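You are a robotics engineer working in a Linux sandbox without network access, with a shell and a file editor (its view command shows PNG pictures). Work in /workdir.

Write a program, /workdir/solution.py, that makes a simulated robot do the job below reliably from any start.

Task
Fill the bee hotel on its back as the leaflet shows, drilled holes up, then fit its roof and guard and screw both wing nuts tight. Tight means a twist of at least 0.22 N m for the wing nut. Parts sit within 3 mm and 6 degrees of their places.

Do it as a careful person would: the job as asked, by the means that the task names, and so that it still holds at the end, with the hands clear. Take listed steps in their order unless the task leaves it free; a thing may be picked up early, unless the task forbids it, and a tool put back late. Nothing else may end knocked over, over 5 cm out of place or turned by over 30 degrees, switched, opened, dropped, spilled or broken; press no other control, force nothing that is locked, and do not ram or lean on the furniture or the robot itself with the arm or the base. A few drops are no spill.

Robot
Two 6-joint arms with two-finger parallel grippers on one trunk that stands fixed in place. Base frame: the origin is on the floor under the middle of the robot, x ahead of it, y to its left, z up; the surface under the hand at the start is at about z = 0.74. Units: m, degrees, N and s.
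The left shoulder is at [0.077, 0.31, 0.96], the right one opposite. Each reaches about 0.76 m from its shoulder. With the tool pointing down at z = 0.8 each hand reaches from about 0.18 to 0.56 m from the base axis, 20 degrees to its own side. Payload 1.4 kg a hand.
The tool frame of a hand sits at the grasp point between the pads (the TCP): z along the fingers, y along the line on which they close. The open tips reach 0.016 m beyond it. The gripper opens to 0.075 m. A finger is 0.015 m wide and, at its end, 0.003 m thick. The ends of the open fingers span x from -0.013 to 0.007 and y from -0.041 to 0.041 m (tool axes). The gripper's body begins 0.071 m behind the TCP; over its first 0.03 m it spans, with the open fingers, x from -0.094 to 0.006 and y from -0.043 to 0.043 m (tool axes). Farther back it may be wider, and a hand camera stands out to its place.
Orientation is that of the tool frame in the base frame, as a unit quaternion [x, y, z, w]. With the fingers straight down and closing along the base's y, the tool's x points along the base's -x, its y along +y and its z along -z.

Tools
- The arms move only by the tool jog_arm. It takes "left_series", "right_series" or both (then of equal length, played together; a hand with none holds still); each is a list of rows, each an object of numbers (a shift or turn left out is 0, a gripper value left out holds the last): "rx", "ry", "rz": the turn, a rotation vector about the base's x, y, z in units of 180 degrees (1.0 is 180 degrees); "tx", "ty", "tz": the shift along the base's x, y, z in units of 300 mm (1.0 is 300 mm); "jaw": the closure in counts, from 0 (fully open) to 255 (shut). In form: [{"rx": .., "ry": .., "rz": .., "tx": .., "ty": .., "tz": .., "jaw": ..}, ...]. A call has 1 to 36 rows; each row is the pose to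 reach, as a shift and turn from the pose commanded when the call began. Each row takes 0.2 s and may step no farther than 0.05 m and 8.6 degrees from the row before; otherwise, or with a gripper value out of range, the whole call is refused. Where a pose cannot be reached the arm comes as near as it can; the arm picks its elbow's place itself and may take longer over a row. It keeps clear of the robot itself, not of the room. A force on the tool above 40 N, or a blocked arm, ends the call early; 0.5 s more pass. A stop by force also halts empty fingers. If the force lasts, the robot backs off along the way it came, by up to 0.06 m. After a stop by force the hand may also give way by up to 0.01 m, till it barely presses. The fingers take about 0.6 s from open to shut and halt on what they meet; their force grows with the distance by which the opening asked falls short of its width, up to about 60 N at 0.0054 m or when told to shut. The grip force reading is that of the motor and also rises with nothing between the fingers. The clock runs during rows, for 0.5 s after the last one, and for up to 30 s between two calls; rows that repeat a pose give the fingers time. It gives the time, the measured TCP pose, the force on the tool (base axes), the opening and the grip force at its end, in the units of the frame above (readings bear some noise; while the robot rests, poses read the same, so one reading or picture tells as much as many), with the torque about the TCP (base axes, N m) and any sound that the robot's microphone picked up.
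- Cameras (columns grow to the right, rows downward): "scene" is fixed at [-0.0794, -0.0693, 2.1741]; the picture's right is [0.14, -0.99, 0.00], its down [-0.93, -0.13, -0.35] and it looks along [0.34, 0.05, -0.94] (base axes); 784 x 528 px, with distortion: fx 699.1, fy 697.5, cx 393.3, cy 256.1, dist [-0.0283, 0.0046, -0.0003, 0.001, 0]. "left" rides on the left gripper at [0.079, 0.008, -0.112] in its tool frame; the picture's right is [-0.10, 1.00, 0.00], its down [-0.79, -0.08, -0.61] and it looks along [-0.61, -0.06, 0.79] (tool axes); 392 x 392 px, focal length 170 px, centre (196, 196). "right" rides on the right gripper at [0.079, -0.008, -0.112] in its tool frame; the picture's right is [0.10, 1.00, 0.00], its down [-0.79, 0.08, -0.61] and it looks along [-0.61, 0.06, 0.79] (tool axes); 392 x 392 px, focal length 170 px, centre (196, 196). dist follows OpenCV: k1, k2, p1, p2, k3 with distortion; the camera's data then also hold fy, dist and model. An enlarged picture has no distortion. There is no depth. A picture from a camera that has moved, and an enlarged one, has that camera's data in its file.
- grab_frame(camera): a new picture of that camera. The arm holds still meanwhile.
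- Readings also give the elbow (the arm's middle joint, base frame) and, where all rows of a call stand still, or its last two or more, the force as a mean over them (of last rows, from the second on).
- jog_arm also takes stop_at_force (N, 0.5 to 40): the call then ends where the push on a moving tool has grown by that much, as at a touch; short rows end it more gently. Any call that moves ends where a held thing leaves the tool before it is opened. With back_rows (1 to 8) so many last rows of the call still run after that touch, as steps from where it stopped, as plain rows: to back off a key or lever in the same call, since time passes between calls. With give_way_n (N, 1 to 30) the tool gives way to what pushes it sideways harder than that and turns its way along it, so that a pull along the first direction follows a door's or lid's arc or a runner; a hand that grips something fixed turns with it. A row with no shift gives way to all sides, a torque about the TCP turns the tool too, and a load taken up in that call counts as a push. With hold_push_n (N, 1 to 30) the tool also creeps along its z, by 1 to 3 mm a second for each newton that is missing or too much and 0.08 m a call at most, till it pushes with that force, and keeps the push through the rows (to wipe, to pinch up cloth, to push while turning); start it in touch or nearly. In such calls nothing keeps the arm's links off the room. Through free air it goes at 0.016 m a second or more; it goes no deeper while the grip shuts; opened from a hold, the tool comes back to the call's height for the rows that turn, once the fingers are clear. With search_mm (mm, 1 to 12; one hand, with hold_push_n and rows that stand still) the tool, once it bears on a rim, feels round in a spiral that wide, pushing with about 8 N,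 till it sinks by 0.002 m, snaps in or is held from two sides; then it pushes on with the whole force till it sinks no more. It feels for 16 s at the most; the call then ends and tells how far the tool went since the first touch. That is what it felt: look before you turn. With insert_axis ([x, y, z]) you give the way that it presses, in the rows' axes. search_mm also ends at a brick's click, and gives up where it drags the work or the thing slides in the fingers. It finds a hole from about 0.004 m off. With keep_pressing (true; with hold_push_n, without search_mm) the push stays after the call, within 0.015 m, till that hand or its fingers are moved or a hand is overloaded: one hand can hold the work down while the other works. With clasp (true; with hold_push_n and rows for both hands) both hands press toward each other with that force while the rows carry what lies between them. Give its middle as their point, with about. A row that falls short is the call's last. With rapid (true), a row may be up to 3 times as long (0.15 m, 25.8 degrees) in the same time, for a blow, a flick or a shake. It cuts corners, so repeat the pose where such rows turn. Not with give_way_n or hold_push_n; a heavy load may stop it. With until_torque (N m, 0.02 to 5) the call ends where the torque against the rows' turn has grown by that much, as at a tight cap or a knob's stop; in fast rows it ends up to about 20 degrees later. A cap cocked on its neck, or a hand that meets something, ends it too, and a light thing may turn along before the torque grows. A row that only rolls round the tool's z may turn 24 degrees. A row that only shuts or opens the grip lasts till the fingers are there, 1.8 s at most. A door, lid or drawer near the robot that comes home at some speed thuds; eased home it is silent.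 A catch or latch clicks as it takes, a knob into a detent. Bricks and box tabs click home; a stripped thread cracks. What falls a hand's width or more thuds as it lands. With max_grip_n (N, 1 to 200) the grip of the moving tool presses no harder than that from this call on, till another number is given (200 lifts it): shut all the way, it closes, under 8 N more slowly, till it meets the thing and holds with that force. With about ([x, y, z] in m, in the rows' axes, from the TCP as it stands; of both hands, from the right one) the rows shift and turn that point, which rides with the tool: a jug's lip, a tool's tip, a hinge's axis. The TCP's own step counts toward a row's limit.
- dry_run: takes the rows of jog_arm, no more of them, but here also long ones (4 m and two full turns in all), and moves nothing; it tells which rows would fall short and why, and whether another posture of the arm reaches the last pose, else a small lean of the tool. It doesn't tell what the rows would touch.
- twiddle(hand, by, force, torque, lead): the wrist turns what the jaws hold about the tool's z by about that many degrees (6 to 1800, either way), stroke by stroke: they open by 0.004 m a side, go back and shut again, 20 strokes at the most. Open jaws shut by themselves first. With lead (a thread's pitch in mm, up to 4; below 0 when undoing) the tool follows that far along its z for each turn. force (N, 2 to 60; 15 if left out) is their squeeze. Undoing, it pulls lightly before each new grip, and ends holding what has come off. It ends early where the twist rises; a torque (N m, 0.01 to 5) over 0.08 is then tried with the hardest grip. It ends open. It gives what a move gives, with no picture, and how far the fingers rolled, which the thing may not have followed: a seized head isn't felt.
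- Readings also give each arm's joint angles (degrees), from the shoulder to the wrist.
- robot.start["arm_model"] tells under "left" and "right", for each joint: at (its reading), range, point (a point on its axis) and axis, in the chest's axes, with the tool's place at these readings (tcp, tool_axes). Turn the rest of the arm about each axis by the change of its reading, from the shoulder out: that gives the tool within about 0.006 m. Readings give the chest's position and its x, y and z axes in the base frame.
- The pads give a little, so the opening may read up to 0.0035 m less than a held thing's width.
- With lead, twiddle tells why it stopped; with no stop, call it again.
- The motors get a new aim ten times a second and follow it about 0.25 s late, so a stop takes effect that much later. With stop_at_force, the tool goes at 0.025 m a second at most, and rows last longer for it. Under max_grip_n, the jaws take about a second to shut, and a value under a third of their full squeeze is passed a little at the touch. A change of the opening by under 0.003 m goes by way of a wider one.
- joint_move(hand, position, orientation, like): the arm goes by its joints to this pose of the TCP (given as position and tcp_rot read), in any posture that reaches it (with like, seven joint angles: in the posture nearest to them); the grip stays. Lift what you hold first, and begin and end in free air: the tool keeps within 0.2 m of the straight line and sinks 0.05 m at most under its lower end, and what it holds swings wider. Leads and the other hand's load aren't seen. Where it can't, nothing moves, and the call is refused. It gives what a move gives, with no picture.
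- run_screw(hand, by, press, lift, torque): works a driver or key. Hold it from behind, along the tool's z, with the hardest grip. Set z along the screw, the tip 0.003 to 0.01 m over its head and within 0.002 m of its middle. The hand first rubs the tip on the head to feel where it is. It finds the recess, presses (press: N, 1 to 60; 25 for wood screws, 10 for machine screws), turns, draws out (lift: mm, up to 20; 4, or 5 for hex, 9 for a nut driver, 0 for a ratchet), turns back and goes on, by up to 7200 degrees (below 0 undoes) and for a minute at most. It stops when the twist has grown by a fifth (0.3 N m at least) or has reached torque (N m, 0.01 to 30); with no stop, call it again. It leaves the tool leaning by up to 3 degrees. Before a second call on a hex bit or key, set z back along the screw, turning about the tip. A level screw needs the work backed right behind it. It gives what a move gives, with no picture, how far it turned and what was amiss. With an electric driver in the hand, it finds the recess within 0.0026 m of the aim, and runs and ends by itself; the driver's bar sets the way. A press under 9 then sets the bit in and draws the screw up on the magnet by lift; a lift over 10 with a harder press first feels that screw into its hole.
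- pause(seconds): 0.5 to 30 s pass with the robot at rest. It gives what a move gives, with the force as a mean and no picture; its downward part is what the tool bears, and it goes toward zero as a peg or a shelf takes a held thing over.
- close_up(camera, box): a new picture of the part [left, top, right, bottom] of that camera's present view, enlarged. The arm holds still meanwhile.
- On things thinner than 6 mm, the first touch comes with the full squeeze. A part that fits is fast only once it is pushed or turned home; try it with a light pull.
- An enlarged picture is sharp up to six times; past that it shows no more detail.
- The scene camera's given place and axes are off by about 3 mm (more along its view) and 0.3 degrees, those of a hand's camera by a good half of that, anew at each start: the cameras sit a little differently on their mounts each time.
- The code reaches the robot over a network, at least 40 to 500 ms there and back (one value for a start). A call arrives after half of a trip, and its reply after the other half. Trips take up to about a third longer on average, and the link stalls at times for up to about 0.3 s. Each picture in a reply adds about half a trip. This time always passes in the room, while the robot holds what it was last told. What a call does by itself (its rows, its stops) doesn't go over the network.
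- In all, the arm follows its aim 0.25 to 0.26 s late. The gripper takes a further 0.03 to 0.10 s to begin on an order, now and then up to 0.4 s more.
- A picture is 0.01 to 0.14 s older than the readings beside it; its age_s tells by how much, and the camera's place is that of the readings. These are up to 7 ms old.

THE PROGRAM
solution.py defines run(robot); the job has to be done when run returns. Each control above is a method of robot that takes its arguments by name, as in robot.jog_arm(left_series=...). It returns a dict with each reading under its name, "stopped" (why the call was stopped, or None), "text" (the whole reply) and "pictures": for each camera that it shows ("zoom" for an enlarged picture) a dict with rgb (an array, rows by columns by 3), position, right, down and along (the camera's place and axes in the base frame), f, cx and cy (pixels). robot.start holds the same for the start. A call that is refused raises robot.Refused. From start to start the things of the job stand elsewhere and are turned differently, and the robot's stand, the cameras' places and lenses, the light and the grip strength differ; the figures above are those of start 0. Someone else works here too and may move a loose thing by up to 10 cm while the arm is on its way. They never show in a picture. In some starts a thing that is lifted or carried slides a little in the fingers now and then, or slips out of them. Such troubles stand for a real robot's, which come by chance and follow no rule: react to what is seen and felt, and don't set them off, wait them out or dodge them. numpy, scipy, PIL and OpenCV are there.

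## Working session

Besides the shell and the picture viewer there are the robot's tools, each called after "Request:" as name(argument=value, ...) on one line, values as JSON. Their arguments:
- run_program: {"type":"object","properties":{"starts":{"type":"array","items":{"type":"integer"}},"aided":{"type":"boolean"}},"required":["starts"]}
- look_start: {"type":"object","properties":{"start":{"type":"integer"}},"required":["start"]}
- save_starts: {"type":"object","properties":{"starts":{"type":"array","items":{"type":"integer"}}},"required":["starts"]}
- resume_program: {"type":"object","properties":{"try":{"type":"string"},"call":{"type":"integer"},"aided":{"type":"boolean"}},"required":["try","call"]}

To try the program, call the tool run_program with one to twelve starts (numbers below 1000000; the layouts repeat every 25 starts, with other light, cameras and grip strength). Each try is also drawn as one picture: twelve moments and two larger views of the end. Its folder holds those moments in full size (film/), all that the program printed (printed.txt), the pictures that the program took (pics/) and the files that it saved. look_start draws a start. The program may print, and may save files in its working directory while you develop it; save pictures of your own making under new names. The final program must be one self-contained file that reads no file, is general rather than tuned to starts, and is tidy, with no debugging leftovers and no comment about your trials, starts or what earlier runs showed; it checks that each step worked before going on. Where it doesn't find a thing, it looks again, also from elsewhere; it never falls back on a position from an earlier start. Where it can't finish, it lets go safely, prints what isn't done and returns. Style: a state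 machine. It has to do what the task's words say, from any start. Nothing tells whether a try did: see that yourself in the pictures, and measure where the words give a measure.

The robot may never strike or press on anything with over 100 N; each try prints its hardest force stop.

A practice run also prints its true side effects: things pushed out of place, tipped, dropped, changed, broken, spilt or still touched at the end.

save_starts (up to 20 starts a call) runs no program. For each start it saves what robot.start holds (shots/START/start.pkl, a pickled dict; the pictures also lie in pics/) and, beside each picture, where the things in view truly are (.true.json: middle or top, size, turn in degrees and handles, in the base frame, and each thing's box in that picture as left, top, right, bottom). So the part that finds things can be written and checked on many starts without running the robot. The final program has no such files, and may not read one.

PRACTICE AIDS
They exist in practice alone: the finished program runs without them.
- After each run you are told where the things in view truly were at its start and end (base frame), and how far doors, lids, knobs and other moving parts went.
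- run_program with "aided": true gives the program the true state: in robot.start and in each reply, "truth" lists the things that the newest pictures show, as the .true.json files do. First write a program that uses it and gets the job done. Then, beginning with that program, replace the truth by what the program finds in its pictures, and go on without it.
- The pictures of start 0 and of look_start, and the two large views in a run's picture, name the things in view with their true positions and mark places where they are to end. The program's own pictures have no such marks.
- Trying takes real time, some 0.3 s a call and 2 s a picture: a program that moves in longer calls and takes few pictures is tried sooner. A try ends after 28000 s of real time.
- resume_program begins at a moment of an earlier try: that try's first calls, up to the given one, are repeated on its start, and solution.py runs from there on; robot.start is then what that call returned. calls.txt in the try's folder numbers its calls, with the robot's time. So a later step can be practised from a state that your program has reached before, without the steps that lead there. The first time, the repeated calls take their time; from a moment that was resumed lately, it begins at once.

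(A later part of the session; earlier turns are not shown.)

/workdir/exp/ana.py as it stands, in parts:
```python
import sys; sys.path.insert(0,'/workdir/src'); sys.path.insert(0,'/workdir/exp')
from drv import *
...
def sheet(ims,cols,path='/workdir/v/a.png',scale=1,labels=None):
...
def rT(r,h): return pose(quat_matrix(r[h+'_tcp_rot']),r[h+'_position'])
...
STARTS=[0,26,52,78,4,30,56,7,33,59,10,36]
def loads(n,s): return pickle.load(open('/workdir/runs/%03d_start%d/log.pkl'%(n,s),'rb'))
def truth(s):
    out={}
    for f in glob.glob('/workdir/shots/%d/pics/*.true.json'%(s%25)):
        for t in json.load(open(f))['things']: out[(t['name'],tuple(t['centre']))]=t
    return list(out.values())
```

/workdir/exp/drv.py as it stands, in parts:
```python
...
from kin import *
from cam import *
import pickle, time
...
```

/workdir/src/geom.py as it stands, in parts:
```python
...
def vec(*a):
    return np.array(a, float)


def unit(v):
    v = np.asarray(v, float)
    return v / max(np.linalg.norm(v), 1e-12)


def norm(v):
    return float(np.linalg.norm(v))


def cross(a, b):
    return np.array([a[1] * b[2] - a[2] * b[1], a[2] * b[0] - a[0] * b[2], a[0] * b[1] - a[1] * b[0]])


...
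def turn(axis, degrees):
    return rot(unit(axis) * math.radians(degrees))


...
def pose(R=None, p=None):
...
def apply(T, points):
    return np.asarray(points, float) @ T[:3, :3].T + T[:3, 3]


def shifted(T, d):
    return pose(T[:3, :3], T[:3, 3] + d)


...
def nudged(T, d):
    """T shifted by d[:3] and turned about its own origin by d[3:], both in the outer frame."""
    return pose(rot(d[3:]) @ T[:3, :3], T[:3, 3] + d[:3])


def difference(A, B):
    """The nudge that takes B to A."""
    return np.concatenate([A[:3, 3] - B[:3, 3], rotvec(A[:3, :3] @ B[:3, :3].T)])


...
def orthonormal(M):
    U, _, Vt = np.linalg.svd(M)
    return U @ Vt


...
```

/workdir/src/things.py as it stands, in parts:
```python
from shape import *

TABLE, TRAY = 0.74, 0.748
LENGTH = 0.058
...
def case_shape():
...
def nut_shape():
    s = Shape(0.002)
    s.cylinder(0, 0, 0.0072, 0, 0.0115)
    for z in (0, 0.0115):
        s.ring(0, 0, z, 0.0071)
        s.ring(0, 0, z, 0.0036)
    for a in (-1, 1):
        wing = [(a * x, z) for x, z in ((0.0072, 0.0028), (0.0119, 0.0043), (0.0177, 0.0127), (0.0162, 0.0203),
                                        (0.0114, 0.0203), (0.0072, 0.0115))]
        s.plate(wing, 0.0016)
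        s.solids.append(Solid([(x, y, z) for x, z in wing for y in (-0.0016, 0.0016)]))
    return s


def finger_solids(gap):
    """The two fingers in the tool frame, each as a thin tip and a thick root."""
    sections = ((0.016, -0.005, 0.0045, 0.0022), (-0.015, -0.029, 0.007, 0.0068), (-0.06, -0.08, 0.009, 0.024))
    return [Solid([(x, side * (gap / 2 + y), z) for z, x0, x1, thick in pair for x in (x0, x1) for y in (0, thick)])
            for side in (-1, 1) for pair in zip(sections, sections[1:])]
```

View /workdir/v/a.png

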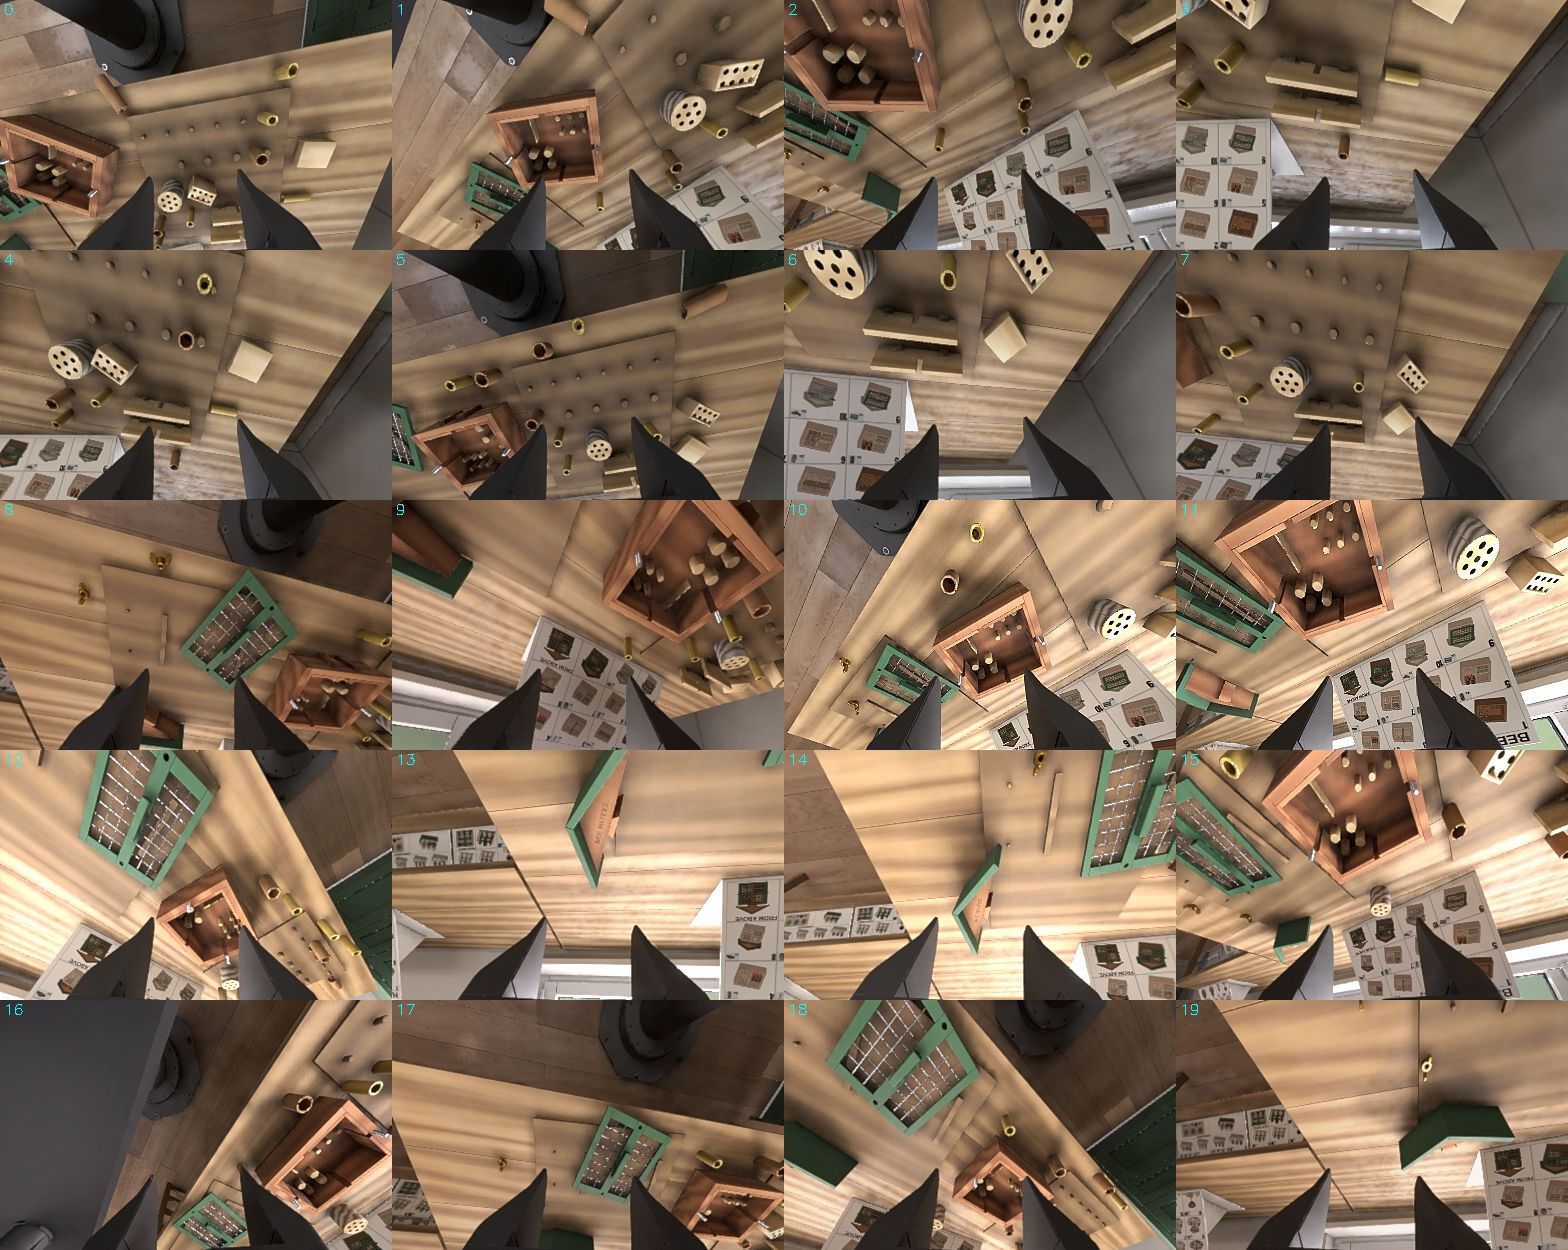

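```bash
cd /workdir && cat > src/shape.py <<'E'
from geom import *
from scipy.spatial import ConvexHull


class Shape:
    """The model of a thing: convex solids that hide and collide, and the edges that show in a picture."""

    def __init__(self, spacing=0.004):
        self.spacing = spacing
        self.hulls, self.barrels, self.starts = [], [], []
        self.planes = np.zeros((0, 4))
        self.points, self.tangents = np.zeros((0, 3)), np.zeros((0, 3))
        self.middle, self.radius = np.zeros(3), 0.0

    def _steps(self, length, least=2):
        n = max(least, int(length / self.spacing + 0.37))
        return (np.arange(n) + 0.5) / n

    def _add(self, points, tangents):
        self.points = np.vstack([self.points, points])
        self.tangents = np.vstack([self.tangents, np.broadcast_to(tangents, np.shape(points))])

    def line(self, a, b):
        a, b = np.array(a, float), np.array(b, float)
        self._add(a + np.outer(self._steps(norm(b - a)), b - a), unit(b - a))

    def path(self, corners, z):
        for a, b in zip(corners, corners[1:]):
            self.line((*a, z), (*b, z))

    def ring(self, x, y, z, radius):
        a = self._steps(2 * math.pi * radius, 10) * 2 * math.pi
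        c, s = np.cos(a), np.sin(a)
        self._add(np.stack([x + radius * c, y + radius * s, np.full_like(a, z)], 1), np.stack([-s, c, 0 * a], 1))

    def plate(self, outline, half):
        """The edges of a flat piece whose outline is given in x and z."""
        for (xa, za), (xb, zb) in zip(outline, outline[1:] + outline[:1]):
            self.line((xa, -half, za), (xa, half, za))
            for y in (-half, half):
                self.line((xa, y, za), (xb, y, zb))

    def solid(self, corners):
        self.hulls.append(np.array(corners, float))
        planes = ConvexHull(self.hulls[-1]).equations
        self.starts.append(len(self.planes))
        self.planes = np.vstack([self.planes, planes[np.unique(np.round(planes, 5), axis=0, return_index=True)[1]]])
        self.corners = np.vstack(self.hulls)
        self.middle = (self.corners.min(0) + self.corners.max(0)) / 2
        self.radius = float(np.linalg.norm(self.corners - self.middle, axis=1).max())

    def prism(self, outline, z0, z1, edges=True):
        self.solid([(x, y, z) for x, y in outline for z in (z0, z1)])
        if edges:
            for z in (z0, z1):
                self.path(list(outline) + [outline[0]], z)
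            for x, y in outline:
                self.line((x, y, z0), (x, y, z1))

    def box(self, x0, x1, y0, y1, z0, z1, edges=True):
        self.prism([(x0, y0), (x1, y0), (x1, y1), (x0, y1)], z0, z1, edges)

    def cylinder(self, x, y, radius, z0, z1):
        sides = 16 if radius > 0.0085 else 8
        self.prism([(x + radius * math.cos(a), y + radius * math.sin(a))
                    for a in np.arange(sides) * 2 * math.pi / sides], z0, z1, False)
        self.barrels.append((x, y, radius, z0 + (z1 - z0) * self._steps(z1 - z0)))

    def edges(self, eye):
        """Edge points and their directions as seen from the eye, in the thing's own frame."""
        points, tangents = [self.points], [self.tangents]
        for x, y, radius, heights in self.barrels:
            toward = math.atan2(eye[1] - y, eye[0] - x)
            half = math.acos(min(1.0, radius / max(math.hypot(eye[0] - x, eye[1] - y), 1e-9)))
            for a in (toward - half, toward + half):
                points.append(np.stack([np.full_like(heights, x + radius * math.cos(a)),
                                        np.full_like(heights, y + radius * math.sin(a)), heights], 1))
                tangents.append(np.tile(Z, (len(heights), 1)))
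        return np.vstack(points), np.vstack(tangents)

    def distance(self, points):
        """Lower bound of each point's distance to the thing, below zero inside it."""
        return np.maximum.reduceat(self.planes[:, :3] @ points.T + self.planes[:, 3:], self.starts).min(0)

    def entry(self, eye, points, grow=0.0):
        """Where each line of sight first enters the thing: 0 at the eye, 1 at the point, inf if never."""
        at_eye = (self.planes[:, :3] @ eye + self.planes[:, 3] - grow)[:, None].astype(np.float32)
        slope = (self.planes[:, :3] @ (points - eye).T).astype(np.float32)
        slope[slope == 0] = 1e-12
        t = -at_eye / slope
        enter = np.maximum.reduceat(np.where(slope < 0, t, 0), self.starts)
        leave = np.minimum.reduceat(np.where(slope > 0, t, np.inf), self.starts)
        return np.where(enter < leave, enter, np.inf).min(0)


class Body:
    """A shape at a pose."""

    def __init__(self, shape, T):
        self.shape, self.T = shape, T

    @property
    def middle(self):
        return apply(self.T, self.shape.middle)

    @property
    def corners(self):
        return apply(self.T, self.shape.corners)

    def local(self, points):
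        return (points - self.T[:3, 3]) @ self.T[:3, :3]

    def distance(self, points):
        return self.shape.distance(self.local(points))

    def hides(self, eye, points, grow):
        return self.shape.entry(self.local(eye), self.local(points), grow) < 1
E
python3 - <<'E'
p='/workdir/src/things.py'; s=open(p).read()
s=s.replace("s.solids.append(Solid([(x, y, z) for x, z in wing for y in (-0.0016, 0.0016)]))","s.solid([(x, y, z) for x, z in wing for y in (-0.0016, 0.0016)])")
s=s[:s.index('def finger_solids')]+'''FINGER = ((0.016, -0.005, 0.0045, 0.0022), (-0.015, -0.029, 0.007, 0.0068), (-0.06, -0.08, 0.009, 0.024))


@functools.lru_cache(None)
def hand_shape(gap_mm):
    """The fingers, each a thin tip on a thick root, and the gripper's body, in the tool frame."""
    s = Shape()
    for side in (-1, 1):
        for pair in zip(FINGER, FINGER[1:]):
            s.solid([(x, side * (gap_mm / 2000 + y), z) for z, x0, x1, thick in pair for x in (x0, x1) for y in (0, thick)])
    s.box(-0.094, 0.009, -0.06, 0.06, -0.2, -0.061, False)
    return s
'''
s=s.replace("from shape import *\n","from shape import *\nimport functools\n")
open(p,'w').write(s)
E
cat > src/fit.py <<'E'
from cam import *
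from things import *


def spread(across, up, tilt, spin, axes=np.eye(3)):
    """How well a pose is known beforehand (metres and degrees, along the given axes), as an information matrix."""
    sigma = np.concatenate([np.broadcast_to(across, 2), [up], np.radians([*np.broadcast_to(tilt, 2), spin])])
    frame = np.kron(np.eye(2), axes)
    return frame @ np.diag(sigma ** -2.0) @ frame.T


class Fit(Body):
    """A shape laid on its edges in pictures: `quality` is the share of them that were met, `seen` the share in view."""

    def __init__(self, shape, T, quality=0.0, seen=0.0, information=None):
        super().__init__(shape, T)
        self.quality, self.seen, self.information = quality, seen, information


def visible_edges(view, body, others):
    """The body's edge points and directions that the picture can show, and their share of all that face the eye."""
    eye = body.local(view.eye)
    points, tangents = body.shape.edges(eye)
    facing = body.shape.entry(eye, points, -0.0003) >= 1
    sight = (points - eye) / np.linalg.norm(points - eye, axis=1)[:, None]
    facing &= np.abs((sight * tangents).sum(1)) < 0.97
    points, tangents = points[facing], tangents[facing]
    world = apply(body.T, points)
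    shown = view.shows(world, others)
    return points[shown], tangents[shown], float(shown.mean())


def edge_peaks(view, uv, normals, reach):
    """Along each normal: the offsets of the sharp edges within reach, and how much each one counts."""
    steps = np.arange(-reach - 3, reach + 3.01, 0.5, dtype=np.float32)
    along = np.stack([normals[:, 1], -normals[:, 0]], 1)
    grid = (uv[:, None] + normals[:, None] * steps[None, :, None]).astype(np.float32)
    slopes = []
    for k in (-1.3, 1.3):
        line = cv2.remap(view.tone, grid + (k * along[:, None]).astype(np.float32), None, cv2.INTER_LINEAR,
                         borderMode=cv2.BORDER_REPLICATE)
        slopes.append(line[:, 2:] - line[:, :-2])
    slope = np.sqrt(np.maximum((slopes[0] * slopes[1]).sum(2), 0))
    before, here, after = slope[:, 3:-5], slope[:, 4:-4], slope[:, 5:-3]
    sharp = np.maximum(here - 0.6 * np.minimum(slope[:, :-8], slope[:, 8:]), 0) * ((here >= after) & (here > before))
    offsets = steps[5:-5] + 0.25 * np.clip((before - after) / np.minimum(before - 2 * here + after, -1e-9), -1, 1)
    best = np.argsort(-sharp, axis=1)[:, :4]
    sharp = np.take_along_axis(sharp, best, 1)
    return np.take_along_axis(offsets, best, 1), sharp ** 2 / (sharp ** 2 + 0.014 ** 2) * (1 + np.minimum(sharp, 0.1) * 3)


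def fit_edges(views, shape, guess, prior, reach, others=(), start=None):
    """Move the shape from its guessed pose, by up to about `reach` metres, onto the edges in the pictures."""
    T = guess if start is None else start
    for stage in (1.0, 0.5, 0.0):
        rows, offsets, weights, widths, seen = [], [], [], [], 0.0
        for view in views:
            points, tangents, share = visible_edges(view, Body(shape, T), others)
            seen = max(seen, share)
            if len(points) < 4:
                continue
            world = apply(T, points)
            uv, normals, pull = view.across(world, tangents @ T[:3, :3].T)
            pixels = float(np.clip(stage * reach * np.median(np.linalg.norm(pull, axis=1)), 2.5, 24))
            found = edge_peaks(view, uv, normals, round(pixels))
            rows.append(np.hstack([pull, np.cross(world - T[:3, 3], pull)]))
            offsets.append(found[0])
            weights.append(found[1])
            widths.append(np.full(len(uv), pixels))
        if not rows:
            return Fit(shape, T)
        rows, offsets, weights, widths = (np.concatenate(a) for a in (rows, offsets, weights, widths))
        step, back = np.zeros(6), difference(guess, T)
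        for narrow in (0.6, 0.45, 0.3, 0.22, 0.15):
            sigma = np.maximum(widths * narrow, 0.75)
            votes = weights * np.exp(-0.5 * ((offsets - (rows @ step)[:, None]) / sigma[:, None]) ** 2)
            total = votes.sum(1)
            trust = total / (total + 0.25) / sigma ** 2
            information = rows.T @ (rows * trust[:, None])
            target = (votes * offsets).sum(1) / (total + 1e-9)
            step = np.linalg.solve(information + prior, rows.T @ (trust * target) + prior @ back)
        T = nudged(T, step)
    return Fit(shape, T, float(np.minimum(votes.max(1), 1).mean()), seen, information)
E
python3 - <<'E'
p='/workdir/src/cam.py'; s=open(p).read()
s='''from geom import *
import functools


class View:
    """A hand camera's picture. T has the columns right, down, along and the eye; `hand` hides part of it."""

    def __init__(self, data, correction, hand):
        self.rgb = np.asarray(data["rgb"])
        self.T = correction @ camera_pose(data)
        self.f = float(data["f"])
        self.centre = vec(data["cx"], data["cy"]) - 0.5
        self.size = vec(self.rgb.shape[1], self.rgb.shape[0])
        self.hand = hand

    @property
    def eye(self):
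        return self.T[:3, 3]

    @functools.cached_property
    def tone(self):
        return cv2.GaussianBlur(np.sqrt(self.rgb.astype(np.float32) / 255 + 0.02), (0, 0), 0.7)

    def depth(self, points):
        return (points - self.eye) @ self.T[:3, 2]

    def project(self, points):
        local = (points - self.eye) @ self.T[:3, :3]
        return self.f * local[..., :2] / np.maximum(local[..., 2:], 1e-4) + self.centre

    def rays(self, uv):
        flat = (np.asarray(uv, float) - self.centre) / self.f
        return flat @ self.T[:3, :2].T + self.T[:3, 2]

    def on_level(self, uv, z):
        d = self.rays(uv)
        return self.eye + d * ((z - self.eye[2]) / d[..., 2])[..., None]

    def across(self, points, tangents):
        """Pixels of edge points, the edges' normals there, and pixels along these per metre of a point's shift."""
        uv = self.project(points)
        along = self.project(points + 1e-4 * tangents) - uv
        normals = np.stack([-along[:, 1], along[:, 0]], 1) / (np.linalg.norm(along, axis=1)[:, None] + 1e-12)
        local = np.column_stack([self.f * normals, -(normals * (uv - self.centre)).sum(1)])
        return uv, normals, local @ self.T[:3, :3].T / self.depth(points)[:, None]

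    def shows(self, points, others=()):
        """Which points lie in the picture, hidden neither by the hand nor by the other bodies."""
        uv = self.project(points)
        shown = (self.depth(points) > 0.02) & (uv > 3).all(1) & (uv < self.size - 4).all(1)
        if shown.any():
            shown &= ~self.hand.hides(self.eye, points, 0.0015)
            sight = unit(points.mean(0) - self.eye)
            for body in others:
                aside = norm(cross(body.middle - self.eye, sight))
                if aside < body.shape.radius + np.ptp(points, axis=0).max():
                    shown &= ~body.hides(self.eye, points, 0.0003)
        return shown


def camera_pose(data):
    return pose(orthonormal(np.array([data["right"], data["down"], data["along"]], float).T), data["position"])
'''
import shutil; shutil.copy(p,'/workdir/exp/oldcam.py'); open(p,'w').write(s)
E
sed -i 's/from cam import \*/from oldcam import */' exp/drv.py
cat > exp/dev.py <<'E'
import sys; sys.path[:0]=['/workdir/src','/workdir/exp']
from ana import *
from fit import *
from cam import View
def rawview(e,corr=np.eye(4),full=None):
    h=e['cam']; return View(e['pic'],corr,Body(hand_shape(round(e['r'][h+'_finger_gap']*1000)),corr@rT(e['r'],h)))
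def draw(v,bodies,scale=2,others=(),col=(0,255,255)):
    im=cv2.resize(v.rgb,None,fx=scale,fy=scale,interpolation=cv2.INTER_CUBIC)
    for b in bodies:
        P,_,_=visible_edges(v,b,[o for o in others if o is not b])
        for u in v.project(apply(b.T,P)): cv2.circle(im,(int((u[0]+.5)*scale*16-8),int((u[1]+.5)*scale*16-8)),14,col,-1,cv2.LINE_AA,4)
    return im
def mm(d): return np.round(d*np.repeat([1000,57.3],3),1)
E
cat > exp/t5.py <<'E'
from dev import *
import time
S=case_shape(); ims=[]
for s in STARTS:
    t=[t for t in truth(s) if t['name']=='hotel case'][0]; R=turn(Z,t['yaw']); W=pose(R,vec(*t['centre'][:2],.74)-R@vec(0,.0045,0))
    zs=[e for e in loads(12,s) if e['kind']=='pic']; out=[]
    for k in (1,8):
        v=rawview(zs[k]); t0=time.time(); fs=[]
        for dx in (-.02,0,.02):
            for dy in (-.02,0,.02): fs.append(fit_edges([v],S,W,spread(.02,.01,3,3),.008,start=shifted(W,vec(dx,dy,0))))
        f=max(fs,key=lambda f:f.quality); f=fit_edges([v],S,W,spread(.02,.01,3,3),.004,start=f.T)
        out.append('%.2f %.2f %s'%(f.quality,np.median([g.quality for g in fs]),mm(difference(f.T,W))))
        ims.append(draw(v,[f],2)[:450,150:634])
    print(s,*out,'%.3f'%((time.time()-t0)/10))
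sheet(ims[:6],3)
E
cd exp; OMP_NUM_THREADS=1 python3 t5.py
```

```text
0 0.70 0.43 [-3.4  0.8 -2.8  0.3  1.1  0.5] 0.56 0.42 [ -6.1 -22.9  12.2  -2.2  -2.1  -3.3] 0.014
26 0.89 0.39 [  0.2 -14.1   1.   -2.2   0.1  -2.6] 0.85 0.44 [ 4.7  1.3  0.7  0.3 -0.  -1.6] 0.014
52 0.89 0.45 [-4.5 -6.6 -0.5 -2.   1.3  2.1] 0.70 0.47 [ 4.8 -5.7 -6.6 -5.1 -1.3 -3.8] 0.014
78 0.63 0.45 [-11.8   7.3   3.5   1.7   6.8  -1.9] 0.52 0.39 [10.3 18.5  5.2 -1.6  4.2  1.2] 0.014
4 0.54 0.42 [-1.3 21.2 -2.5  0.2 -2.2  1.4] 0.70 0.44 [-1.3 11.1  5.7 -3.9  2.2 -0.9] 0.013
30 0.52 0.37 [ 19.3 -26.5  -3.3  -4.3   3.1  -2. ] 0.86 0.40 [ 5.9 -7.2 -1.1 -2.3 -1.1  3.2] 0.014
56 0.81 0.46 [-0.7  3.5 -1.6 -0.   0.5  1.2] 0.45 0.42 [-2.4  4.5  2.7  6.   3.   0.7] 0.014
7 0.79 0.38 [ 7.  -4.1  1.9 -0.1 -1.2  1.4] 0.57 0.36 [ 1.1 23.4 -4.6  6.  -1.4 -0.3] 0.016
33 0.60 0.44 [  5.3   7.3 -13.    6.7  -1.2   2.1] 0.83 0.48 [ 4.1  2.4 -2.5 -1.  -2.   0.7] 0.013
59 0.83 0.40 [-4.5  3.5 -1.9  0.4  0.7 -2.3] 0.57 0.42 [ 23.3  17.2 -13.   -4.1  -0.5   1.8] 0.014
10 0.66 0.42 [  3.5 -13.8   5.7   3.9  -1.    2.4] 0.62 0.41 [ -2.5 -10.   -1.9  -5.9   0.5  -2.4] 0.015
36 0.62 0.43 [-8.6 -7.4  8.   2.4  8.1 -2.1] 0.85 0.44 [-1.   2.2  0.7 -0.1 -0.   1.5] 0.014
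```

```bash
cd /workdir && ls -la && wc -l src/*.py exp/*.py
```

```text
total 52
drwxr-xr-x  9 agent agent 4096 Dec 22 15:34 .
drwxr-xr-x 22 root  root  4096 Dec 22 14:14 ..
drwxr-xr-x  3 agent agent 4096 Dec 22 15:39 exp
drwxr-xr-x  2 agent agent 4096 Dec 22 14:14 pics
drwxr-xr-x 24 agent agent 4096 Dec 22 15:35 runs
drwxr-xr-x 14 agent agent 4096 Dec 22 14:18 shots
-rw-r--r--  1 agent agent 1507 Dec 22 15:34 solution.py
drwxr-xr-x  3 agent agent 4096 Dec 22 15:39 src
drwxr-xr-x  3 agent agent 4096 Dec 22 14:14 start0
-rw-r--r--  1 agent agent  246 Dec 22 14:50 t1.py
drwxr-xr-x  2 agent agent 4096 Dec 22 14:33 v
   62 src/cam.py
   83 src/fit.py
  116 src/geom.py
   64 src/kin.py
  117 src/shape.py
  130 src/things.py
   27 exp/ana.py
   29 exp/case_id.py
   13 exp/dev.py
   55 exp/drv.py
   22 exp/guard_id.py
  119 exp/ident.py
   30 exp/nut_id.py
   42 exp/oldcam.py
   24 exp/roof_id.py
    8 exp/t2.py
   20 exp/t3.py
   38 exp/t4.py
   15 exp/t5.py
 1014 total
```

```bash
cd /workdir && cat src/geom.py src/kin.py src/shape.py
```

```text
import math
import numpy as np
import cv2

X, Y, Z = np.eye(3)


def vec(*a):
    return np.array(a, float)


def unit(v):
    v = np.asarray(v, float)
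    return v / max(np.linalg.norm(v), 1e-12)


def norm(v):
    return float(np.linalg.norm(v))


def cross(a, b):
    return np.array([a[1] * b[2] - a[2] * b[1], a[2] * b[0] - a[0] * b[2], a[0] * b[1] - a[1] * b[0]])


def wrap(angle, period=360.0):
    return (angle + period / 2) % period - period / 2


def rot(v):
    """Rotation matrix of a rotation vector in radians."""
    return cv2.Rodrigues(np.array(v, float))[0]


def turn(axis, degrees):
    return rot(unit(axis) * math.radians(degrees))


def rotvec(R):
    s = vec(R[2, 1] - R[1, 2], R[0, 2] - R[2, 0], R[1, 0] - R[0, 1]) / 2
    n, c = norm(s), (np.trace(R) - 1) / 2
    if c < -0.99:
        return cv2.Rodrigues(np.ascontiguousarray(R))[0].ravel()
    return s * (math.atan2(n, c) / n) if n > 1e-12 else s


def angle_between(a, b):
    return math.degrees(math.atan2(norm(cross(a, b)), float(np.dot(a, b))))


def heading(v):
    return math.degrees(math.atan2(v[1], v[0]))


def pose(R=None, p=None):
    T = np.eye(4)
    if R is not None:
        T[:3, :3] = R
    if p is not None:
        T[:3, 3] = p
    return T


def inv(T):
    return pose(T[:3, :3].T, -T[:3, :3].T @ T[:3, 3])


def apply(T, points):
    return np.asarray(points, float) @ T[:3, :3].T + T[:3, 3]


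def shifted(T, d):
    return pose(T[:3, :3], T[:3, 3] + d)


def turned(T, R, about):
    return pose(R @ T[:3, :3], about + R @ (T[:3, 3] - about))


def nudged(T, d):
    """T shifted by d[:3] and turned about its own origin by d[3:], both in the outer frame."""
    return pose(rot(d[3:]) @ T[:3, :3], T[:3, 3] + d[:3])


def difference(A, B):
    """The nudge that takes B to A."""
    return np.concatenate([A[:3, 3] - B[:3, 3], rotvec(A[:3, :3] @ B[:3, :3].T)])


def between(A, B, s):
    return nudged(A, difference(B, A) * s)


def orthonormal(M):
    U, _, Vt = np.linalg.svd(M)
    return U @ Vt


def quat_matrix(q):
    x, y, z, w = unit(q)
    return np.array([[1 - 2 * (y * y + z * z), 2 * (x * y - z * w), 2 * (x * z + y * w)],
                     [2 * (x * y + z * w), 1 - 2 * (x * x + z * z), 2 * (y * z - x * w)],
                     [2 * (x * z - y * w), 2 * (y * z + x * w), 1 - 2 * (x * x + y * y)]])


def matrix_quat(R):
    v = rotvec(R)
    a = norm(v)
    return np.append(unit(v) * math.sin(a / 2), math.cos(a / 2))


DOWN = np.diag([-1.0, 1.0, -1.0])


def tool_axes(azimuth, lean, roll=0.0):
    """Fingers lean by `lean` from straight down toward `azimuth`; `roll` turns the hand about them."""
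    return turn(Z, azimuth) @ turn(Y, -lean) @ turn(Z, roll) @ DOWN
from geom import *

ARM_BASE = {"left": vec(0.06, 0.3, 0.96), "right": vec(0.06, -0.3, 0.96)}
MIRROR = {"left": -1.0, "right": 1.0}
JOINT_LOW = vec(-148, -88, 2, -88, 2, -118)
JOINT_HIGH = vec(173, 118, 175, 88, 178, 118)
JOINT_HOME = vec(0, 0, 90, 90, 90, 0)
JOINT_POINTS = np.array([[0, 0, 0], [0.02, 0, 0], [0.02, 0, 0.264], [0.265, 0, 0.324], [0.265, 0, 0.25],
                         [0.265, 0, 0.2147]])
TCP_HOME = vec(0.221, 0, 0.0837)
UPPER_ARM, FOREARM, FOREARM_BEND = 0.264, math.hypot(0.245, 0.06), math.degrees(math.atan2(0.06, 0.245))


def chain(side, q):
    """Tool pose, joint points and joint axes at the joint angles q (degrees)."""
    m = MIRROR[side]
    axes = np.array([[0, 0, m], [0, 1, 0], [0, 1, 0], [0, 1, 0], [-m, 0, 0], [0, 0, -m]], float)
    R, t = np.eye(3), ARM_BASE[side].copy()
    P, A = np.zeros((6, 3)), np.zeros((6, 3))
    for j in range(6):
        P[j], A[j] = R @ JOINT_POINTS[j] + t, R @ axes[j]
        R = R @ rot(axes[j] * math.radians(q[j] - JOINT_HOME[j]))
        t = P[j] - R @ JOINT_POINTS[j]
    return pose(R @ DOWN, R @ TCP_HOME + t), P, A


def forward(side, q):
    return chain(side, q)[0]


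def jacobian(side, q):
    """Tool shift (m) and turn (rad) per radian of each joint."""
    T, P, A = chain(side, q)
    return np.vstack([np.cross(A, T[:3, 3] - P).T, A.T])


def inverse(side, T):
    """Joint angles for a tool pose with the elbow up, or None when it is too far."""
    m = MIRROR[side]
    x, z = T[:3, 0], T[:3, 2]
    w = T[:3, 3] - 0.044 * x - 0.1663 * z - ARM_BASE[side]
    a = math.atan2(w[1], w[0])
    ca, sa = math.cos(a), math.sin(a)
    z_out, z_side = z[0] * ca + z[1] * sa, z[1] * ca - z[0] * sa
    lean = math.atan2(z_out, -z[2])
    r = math.hypot(w[0], w[1]) - 0.074 * math.sin(lean) - 0.02
    h = w[2] + 0.074 * math.cos(lean)
    c = (r * r + h * h - UPPER_ARM ** 2 - FOREARM ** 2) / (2 * UPPER_ARM * FOREARM)
    if abs(c) >= 1:
        return None
    bend = math.acos(c)
    q2 = math.degrees(math.atan2(r, h) - math.atan2(FOREARM * math.sin(bend), UPPER_ARM + FOREARM * c))
    q3 = math.degrees(bend) + FOREARM_BEND
    ahead = vec(ca * math.cos(lean), sa * math.cos(lean), math.sin(lean))
    q6 = math.degrees(math.atan2(float(cross(-ahead, x) @ z), float(-ahead @ x)))
    return vec(m * math.degrees(a), q2, q3, 270 - math.degrees(lean) - 90 - q2 - q3,
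               90 - m * math.degrees(math.asin(np.clip(z_side, -1, 1))), m * q6)


def joint_margin(q):
    """Degrees left to the nearest joint limit or to the stretched elbow."""
    if q is None:
        return -90.0
    return float(min(np.min(q - JOINT_LOW), np.min(JOINT_HIGH - q), (q[2] - FOREARM_BEND - 8) / 2))
from geom import *
from scipy.spatial import ConvexHull


class Shape:
    """The model of a thing: convex solids that hide and collide, and the edges that show in a picture."""

    def __init__(self, spacing=0.004):
        self.spacing = spacing
        self.hulls, self.barrels, self.starts = [], [], []
        self.planes = np.zeros((0, 4))
        self.points, self.tangents = np.zeros((0, 3)), np.zeros((0, 3))
        self.middle, self.radius = np.zeros(3), 0.0

    def _steps(self, length, least=2):
        n = max(least, int(length / self.spacing + 0.37))
        return (np.arange(n) + 0.5) / n

    def _add(self, points, tangents):
        self.points = np.vstack([self.points, points])
        self.tangents = np.vstack([self.tangents, np.broadcast_to(tangents, np.shape(points))])

    def line(self, a, b):
        a, b = np.array(a, float), np.array(b, float)
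        self._add(a + np.outer(self._steps(norm(b - a)), b - a), unit(b - a))

    def path(self, corners, z):
        for a, b in zip(corners, corners[1:]):
            self.line((*a, z), (*b, z))

    def ring(self, x, y, z, radius):
        a = self._steps(2 * math.pi * radius, 10) * 2 * math.pi
        c, s = np.cos(a), np.sin(a)
        self._add(np.stack([x + radius * c, y + radius * s, np.full_like(a, z)], 1), np.stack([-s, c, 0 * a], 1))

    def plate(self, outline, half):
        """The edges of a flat piece whose outline is given in x and z."""
        for (xa, za), (xb, zb) in zip(outline, outline[1:] + outline[:1]):
            self.line((xa, -half, za), (xa, half, za))
            for y in (-half, half):
                self.line((xa, y, za), (xb, y, zb))

    def solid(self, corners):
        self.hulls.append(np.array(corners, float))
        planes = ConvexHull(self.hulls[-1]).equations
        self.starts.append(len(self.planes))
        self.planes = np.vstack([self.planes, planes[np.unique(np.round(planes, 5), axis=0, return_index=True)[1]]])
        self.corners = np.vstack(self.hulls)
        self.middle = (self.corners.min(0) + self.corners.max(0)) / 2
        self.radius = float(np.linalg.norm(self.corners - self.middle, axis=1).max())

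    def prism(self, outline, z0, z1, edges=True):
        self.solid([(x, y, z) for x, y in outline for z in (z0, z1)])
        if edges:
            for z in (z0, z1):
                self.path(list(outline) + [outline[0]], z)
            for x, y in outline:
                self.line((x, y, z0), (x, y, z1))

    def box(self, x0, x1, y0, y1, z0, z1, edges=True):
        self.prism([(x0, y0), (x1, y0), (x1, y1), (x0, y1)], z0, z1, edges)

    def cylinder(self, x, y, radius, z0, z1):
        sides = 16 if radius > 0.0085 else 8
        self.prism([(x + radius * math.cos(a), y + radius * math.sin(a))
                    for a in np.arange(sides) * 2 * math.pi / sides], z0, z1, False)
        self.barrels.append((x, y, radius, z0 + (z1 - z0) * self._steps(z1 - z0)))

    def edges(self, eye):
        """Edge points and their directions as seen from the eye, in the thing's own frame."""
        points, tangents = [self.points], [self.tangents]
        for x, y, radius, heights in self.barrels:
            toward = math.atan2(eye[1] - y, eye[0] - x)
            half = math.acos(min(1.0, radius / max(math.hypot(eye[0] - x, eye[1] - y), 1e-9)))
            for a in (toward - half, toward + half):
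                points.append(np.stack([np.full_like(heights, x + radius * math.cos(a)),
                                        np.full_like(heights, y + radius * math.sin(a)), heights], 1))
                tangents.append(np.tile(Z, (len(heights), 1)))
        return np.vstack(points), np.vstack(tangents)

    def distance(self, points):
        """Lower bound of each point's distance to the thing, below zero inside it."""
        return np.maximum.reduceat(self.planes[:, :3] @ points.T + self.planes[:, 3:], self.starts).min(0)

    def entry(self, eye, points, grow=0.0):
        """Where each line of sight first enters the thing: 0 at the eye, 1 at the point, inf if never."""
        at_eye = (self.planes[:, :3] @ eye + self.planes[:, 3] - grow)[:, None].astype(np.float32)
        slope = (self.planes[:, :3] @ (points - eye).T).astype(np.float32)
        slope[slope == 0] = 1e-12
        t = -at_eye / slope
        enter = np.maximum.reduceat(np.where(slope < 0, t, 0), self.starts)
        leave = np.minimum.reduceat(np.where(slope > 0, t, np.inf), self.starts)
        return np.where(enter < leave, enter, np.inf).min(0)


class Body:
    """A shape at a pose."""

    def __init__(self, shape, T):
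        self.shape, self.T = shape, T

    @property
    def middle(self):
        return apply(self.T, self.shape.middle)

    @property
    def corners(self):
        return apply(self.T, self.shape.corners)

    def local(self, points):
        return (points - self.T[:3, 3]) @ self.T[:3, :3]

    def distance(self, points):
        return self.shape.distance(self.local(points))

    def hides(self, eye, points, grow):
        return self.shape.entry(self.local(eye), self.local(points), grow) < 1
```

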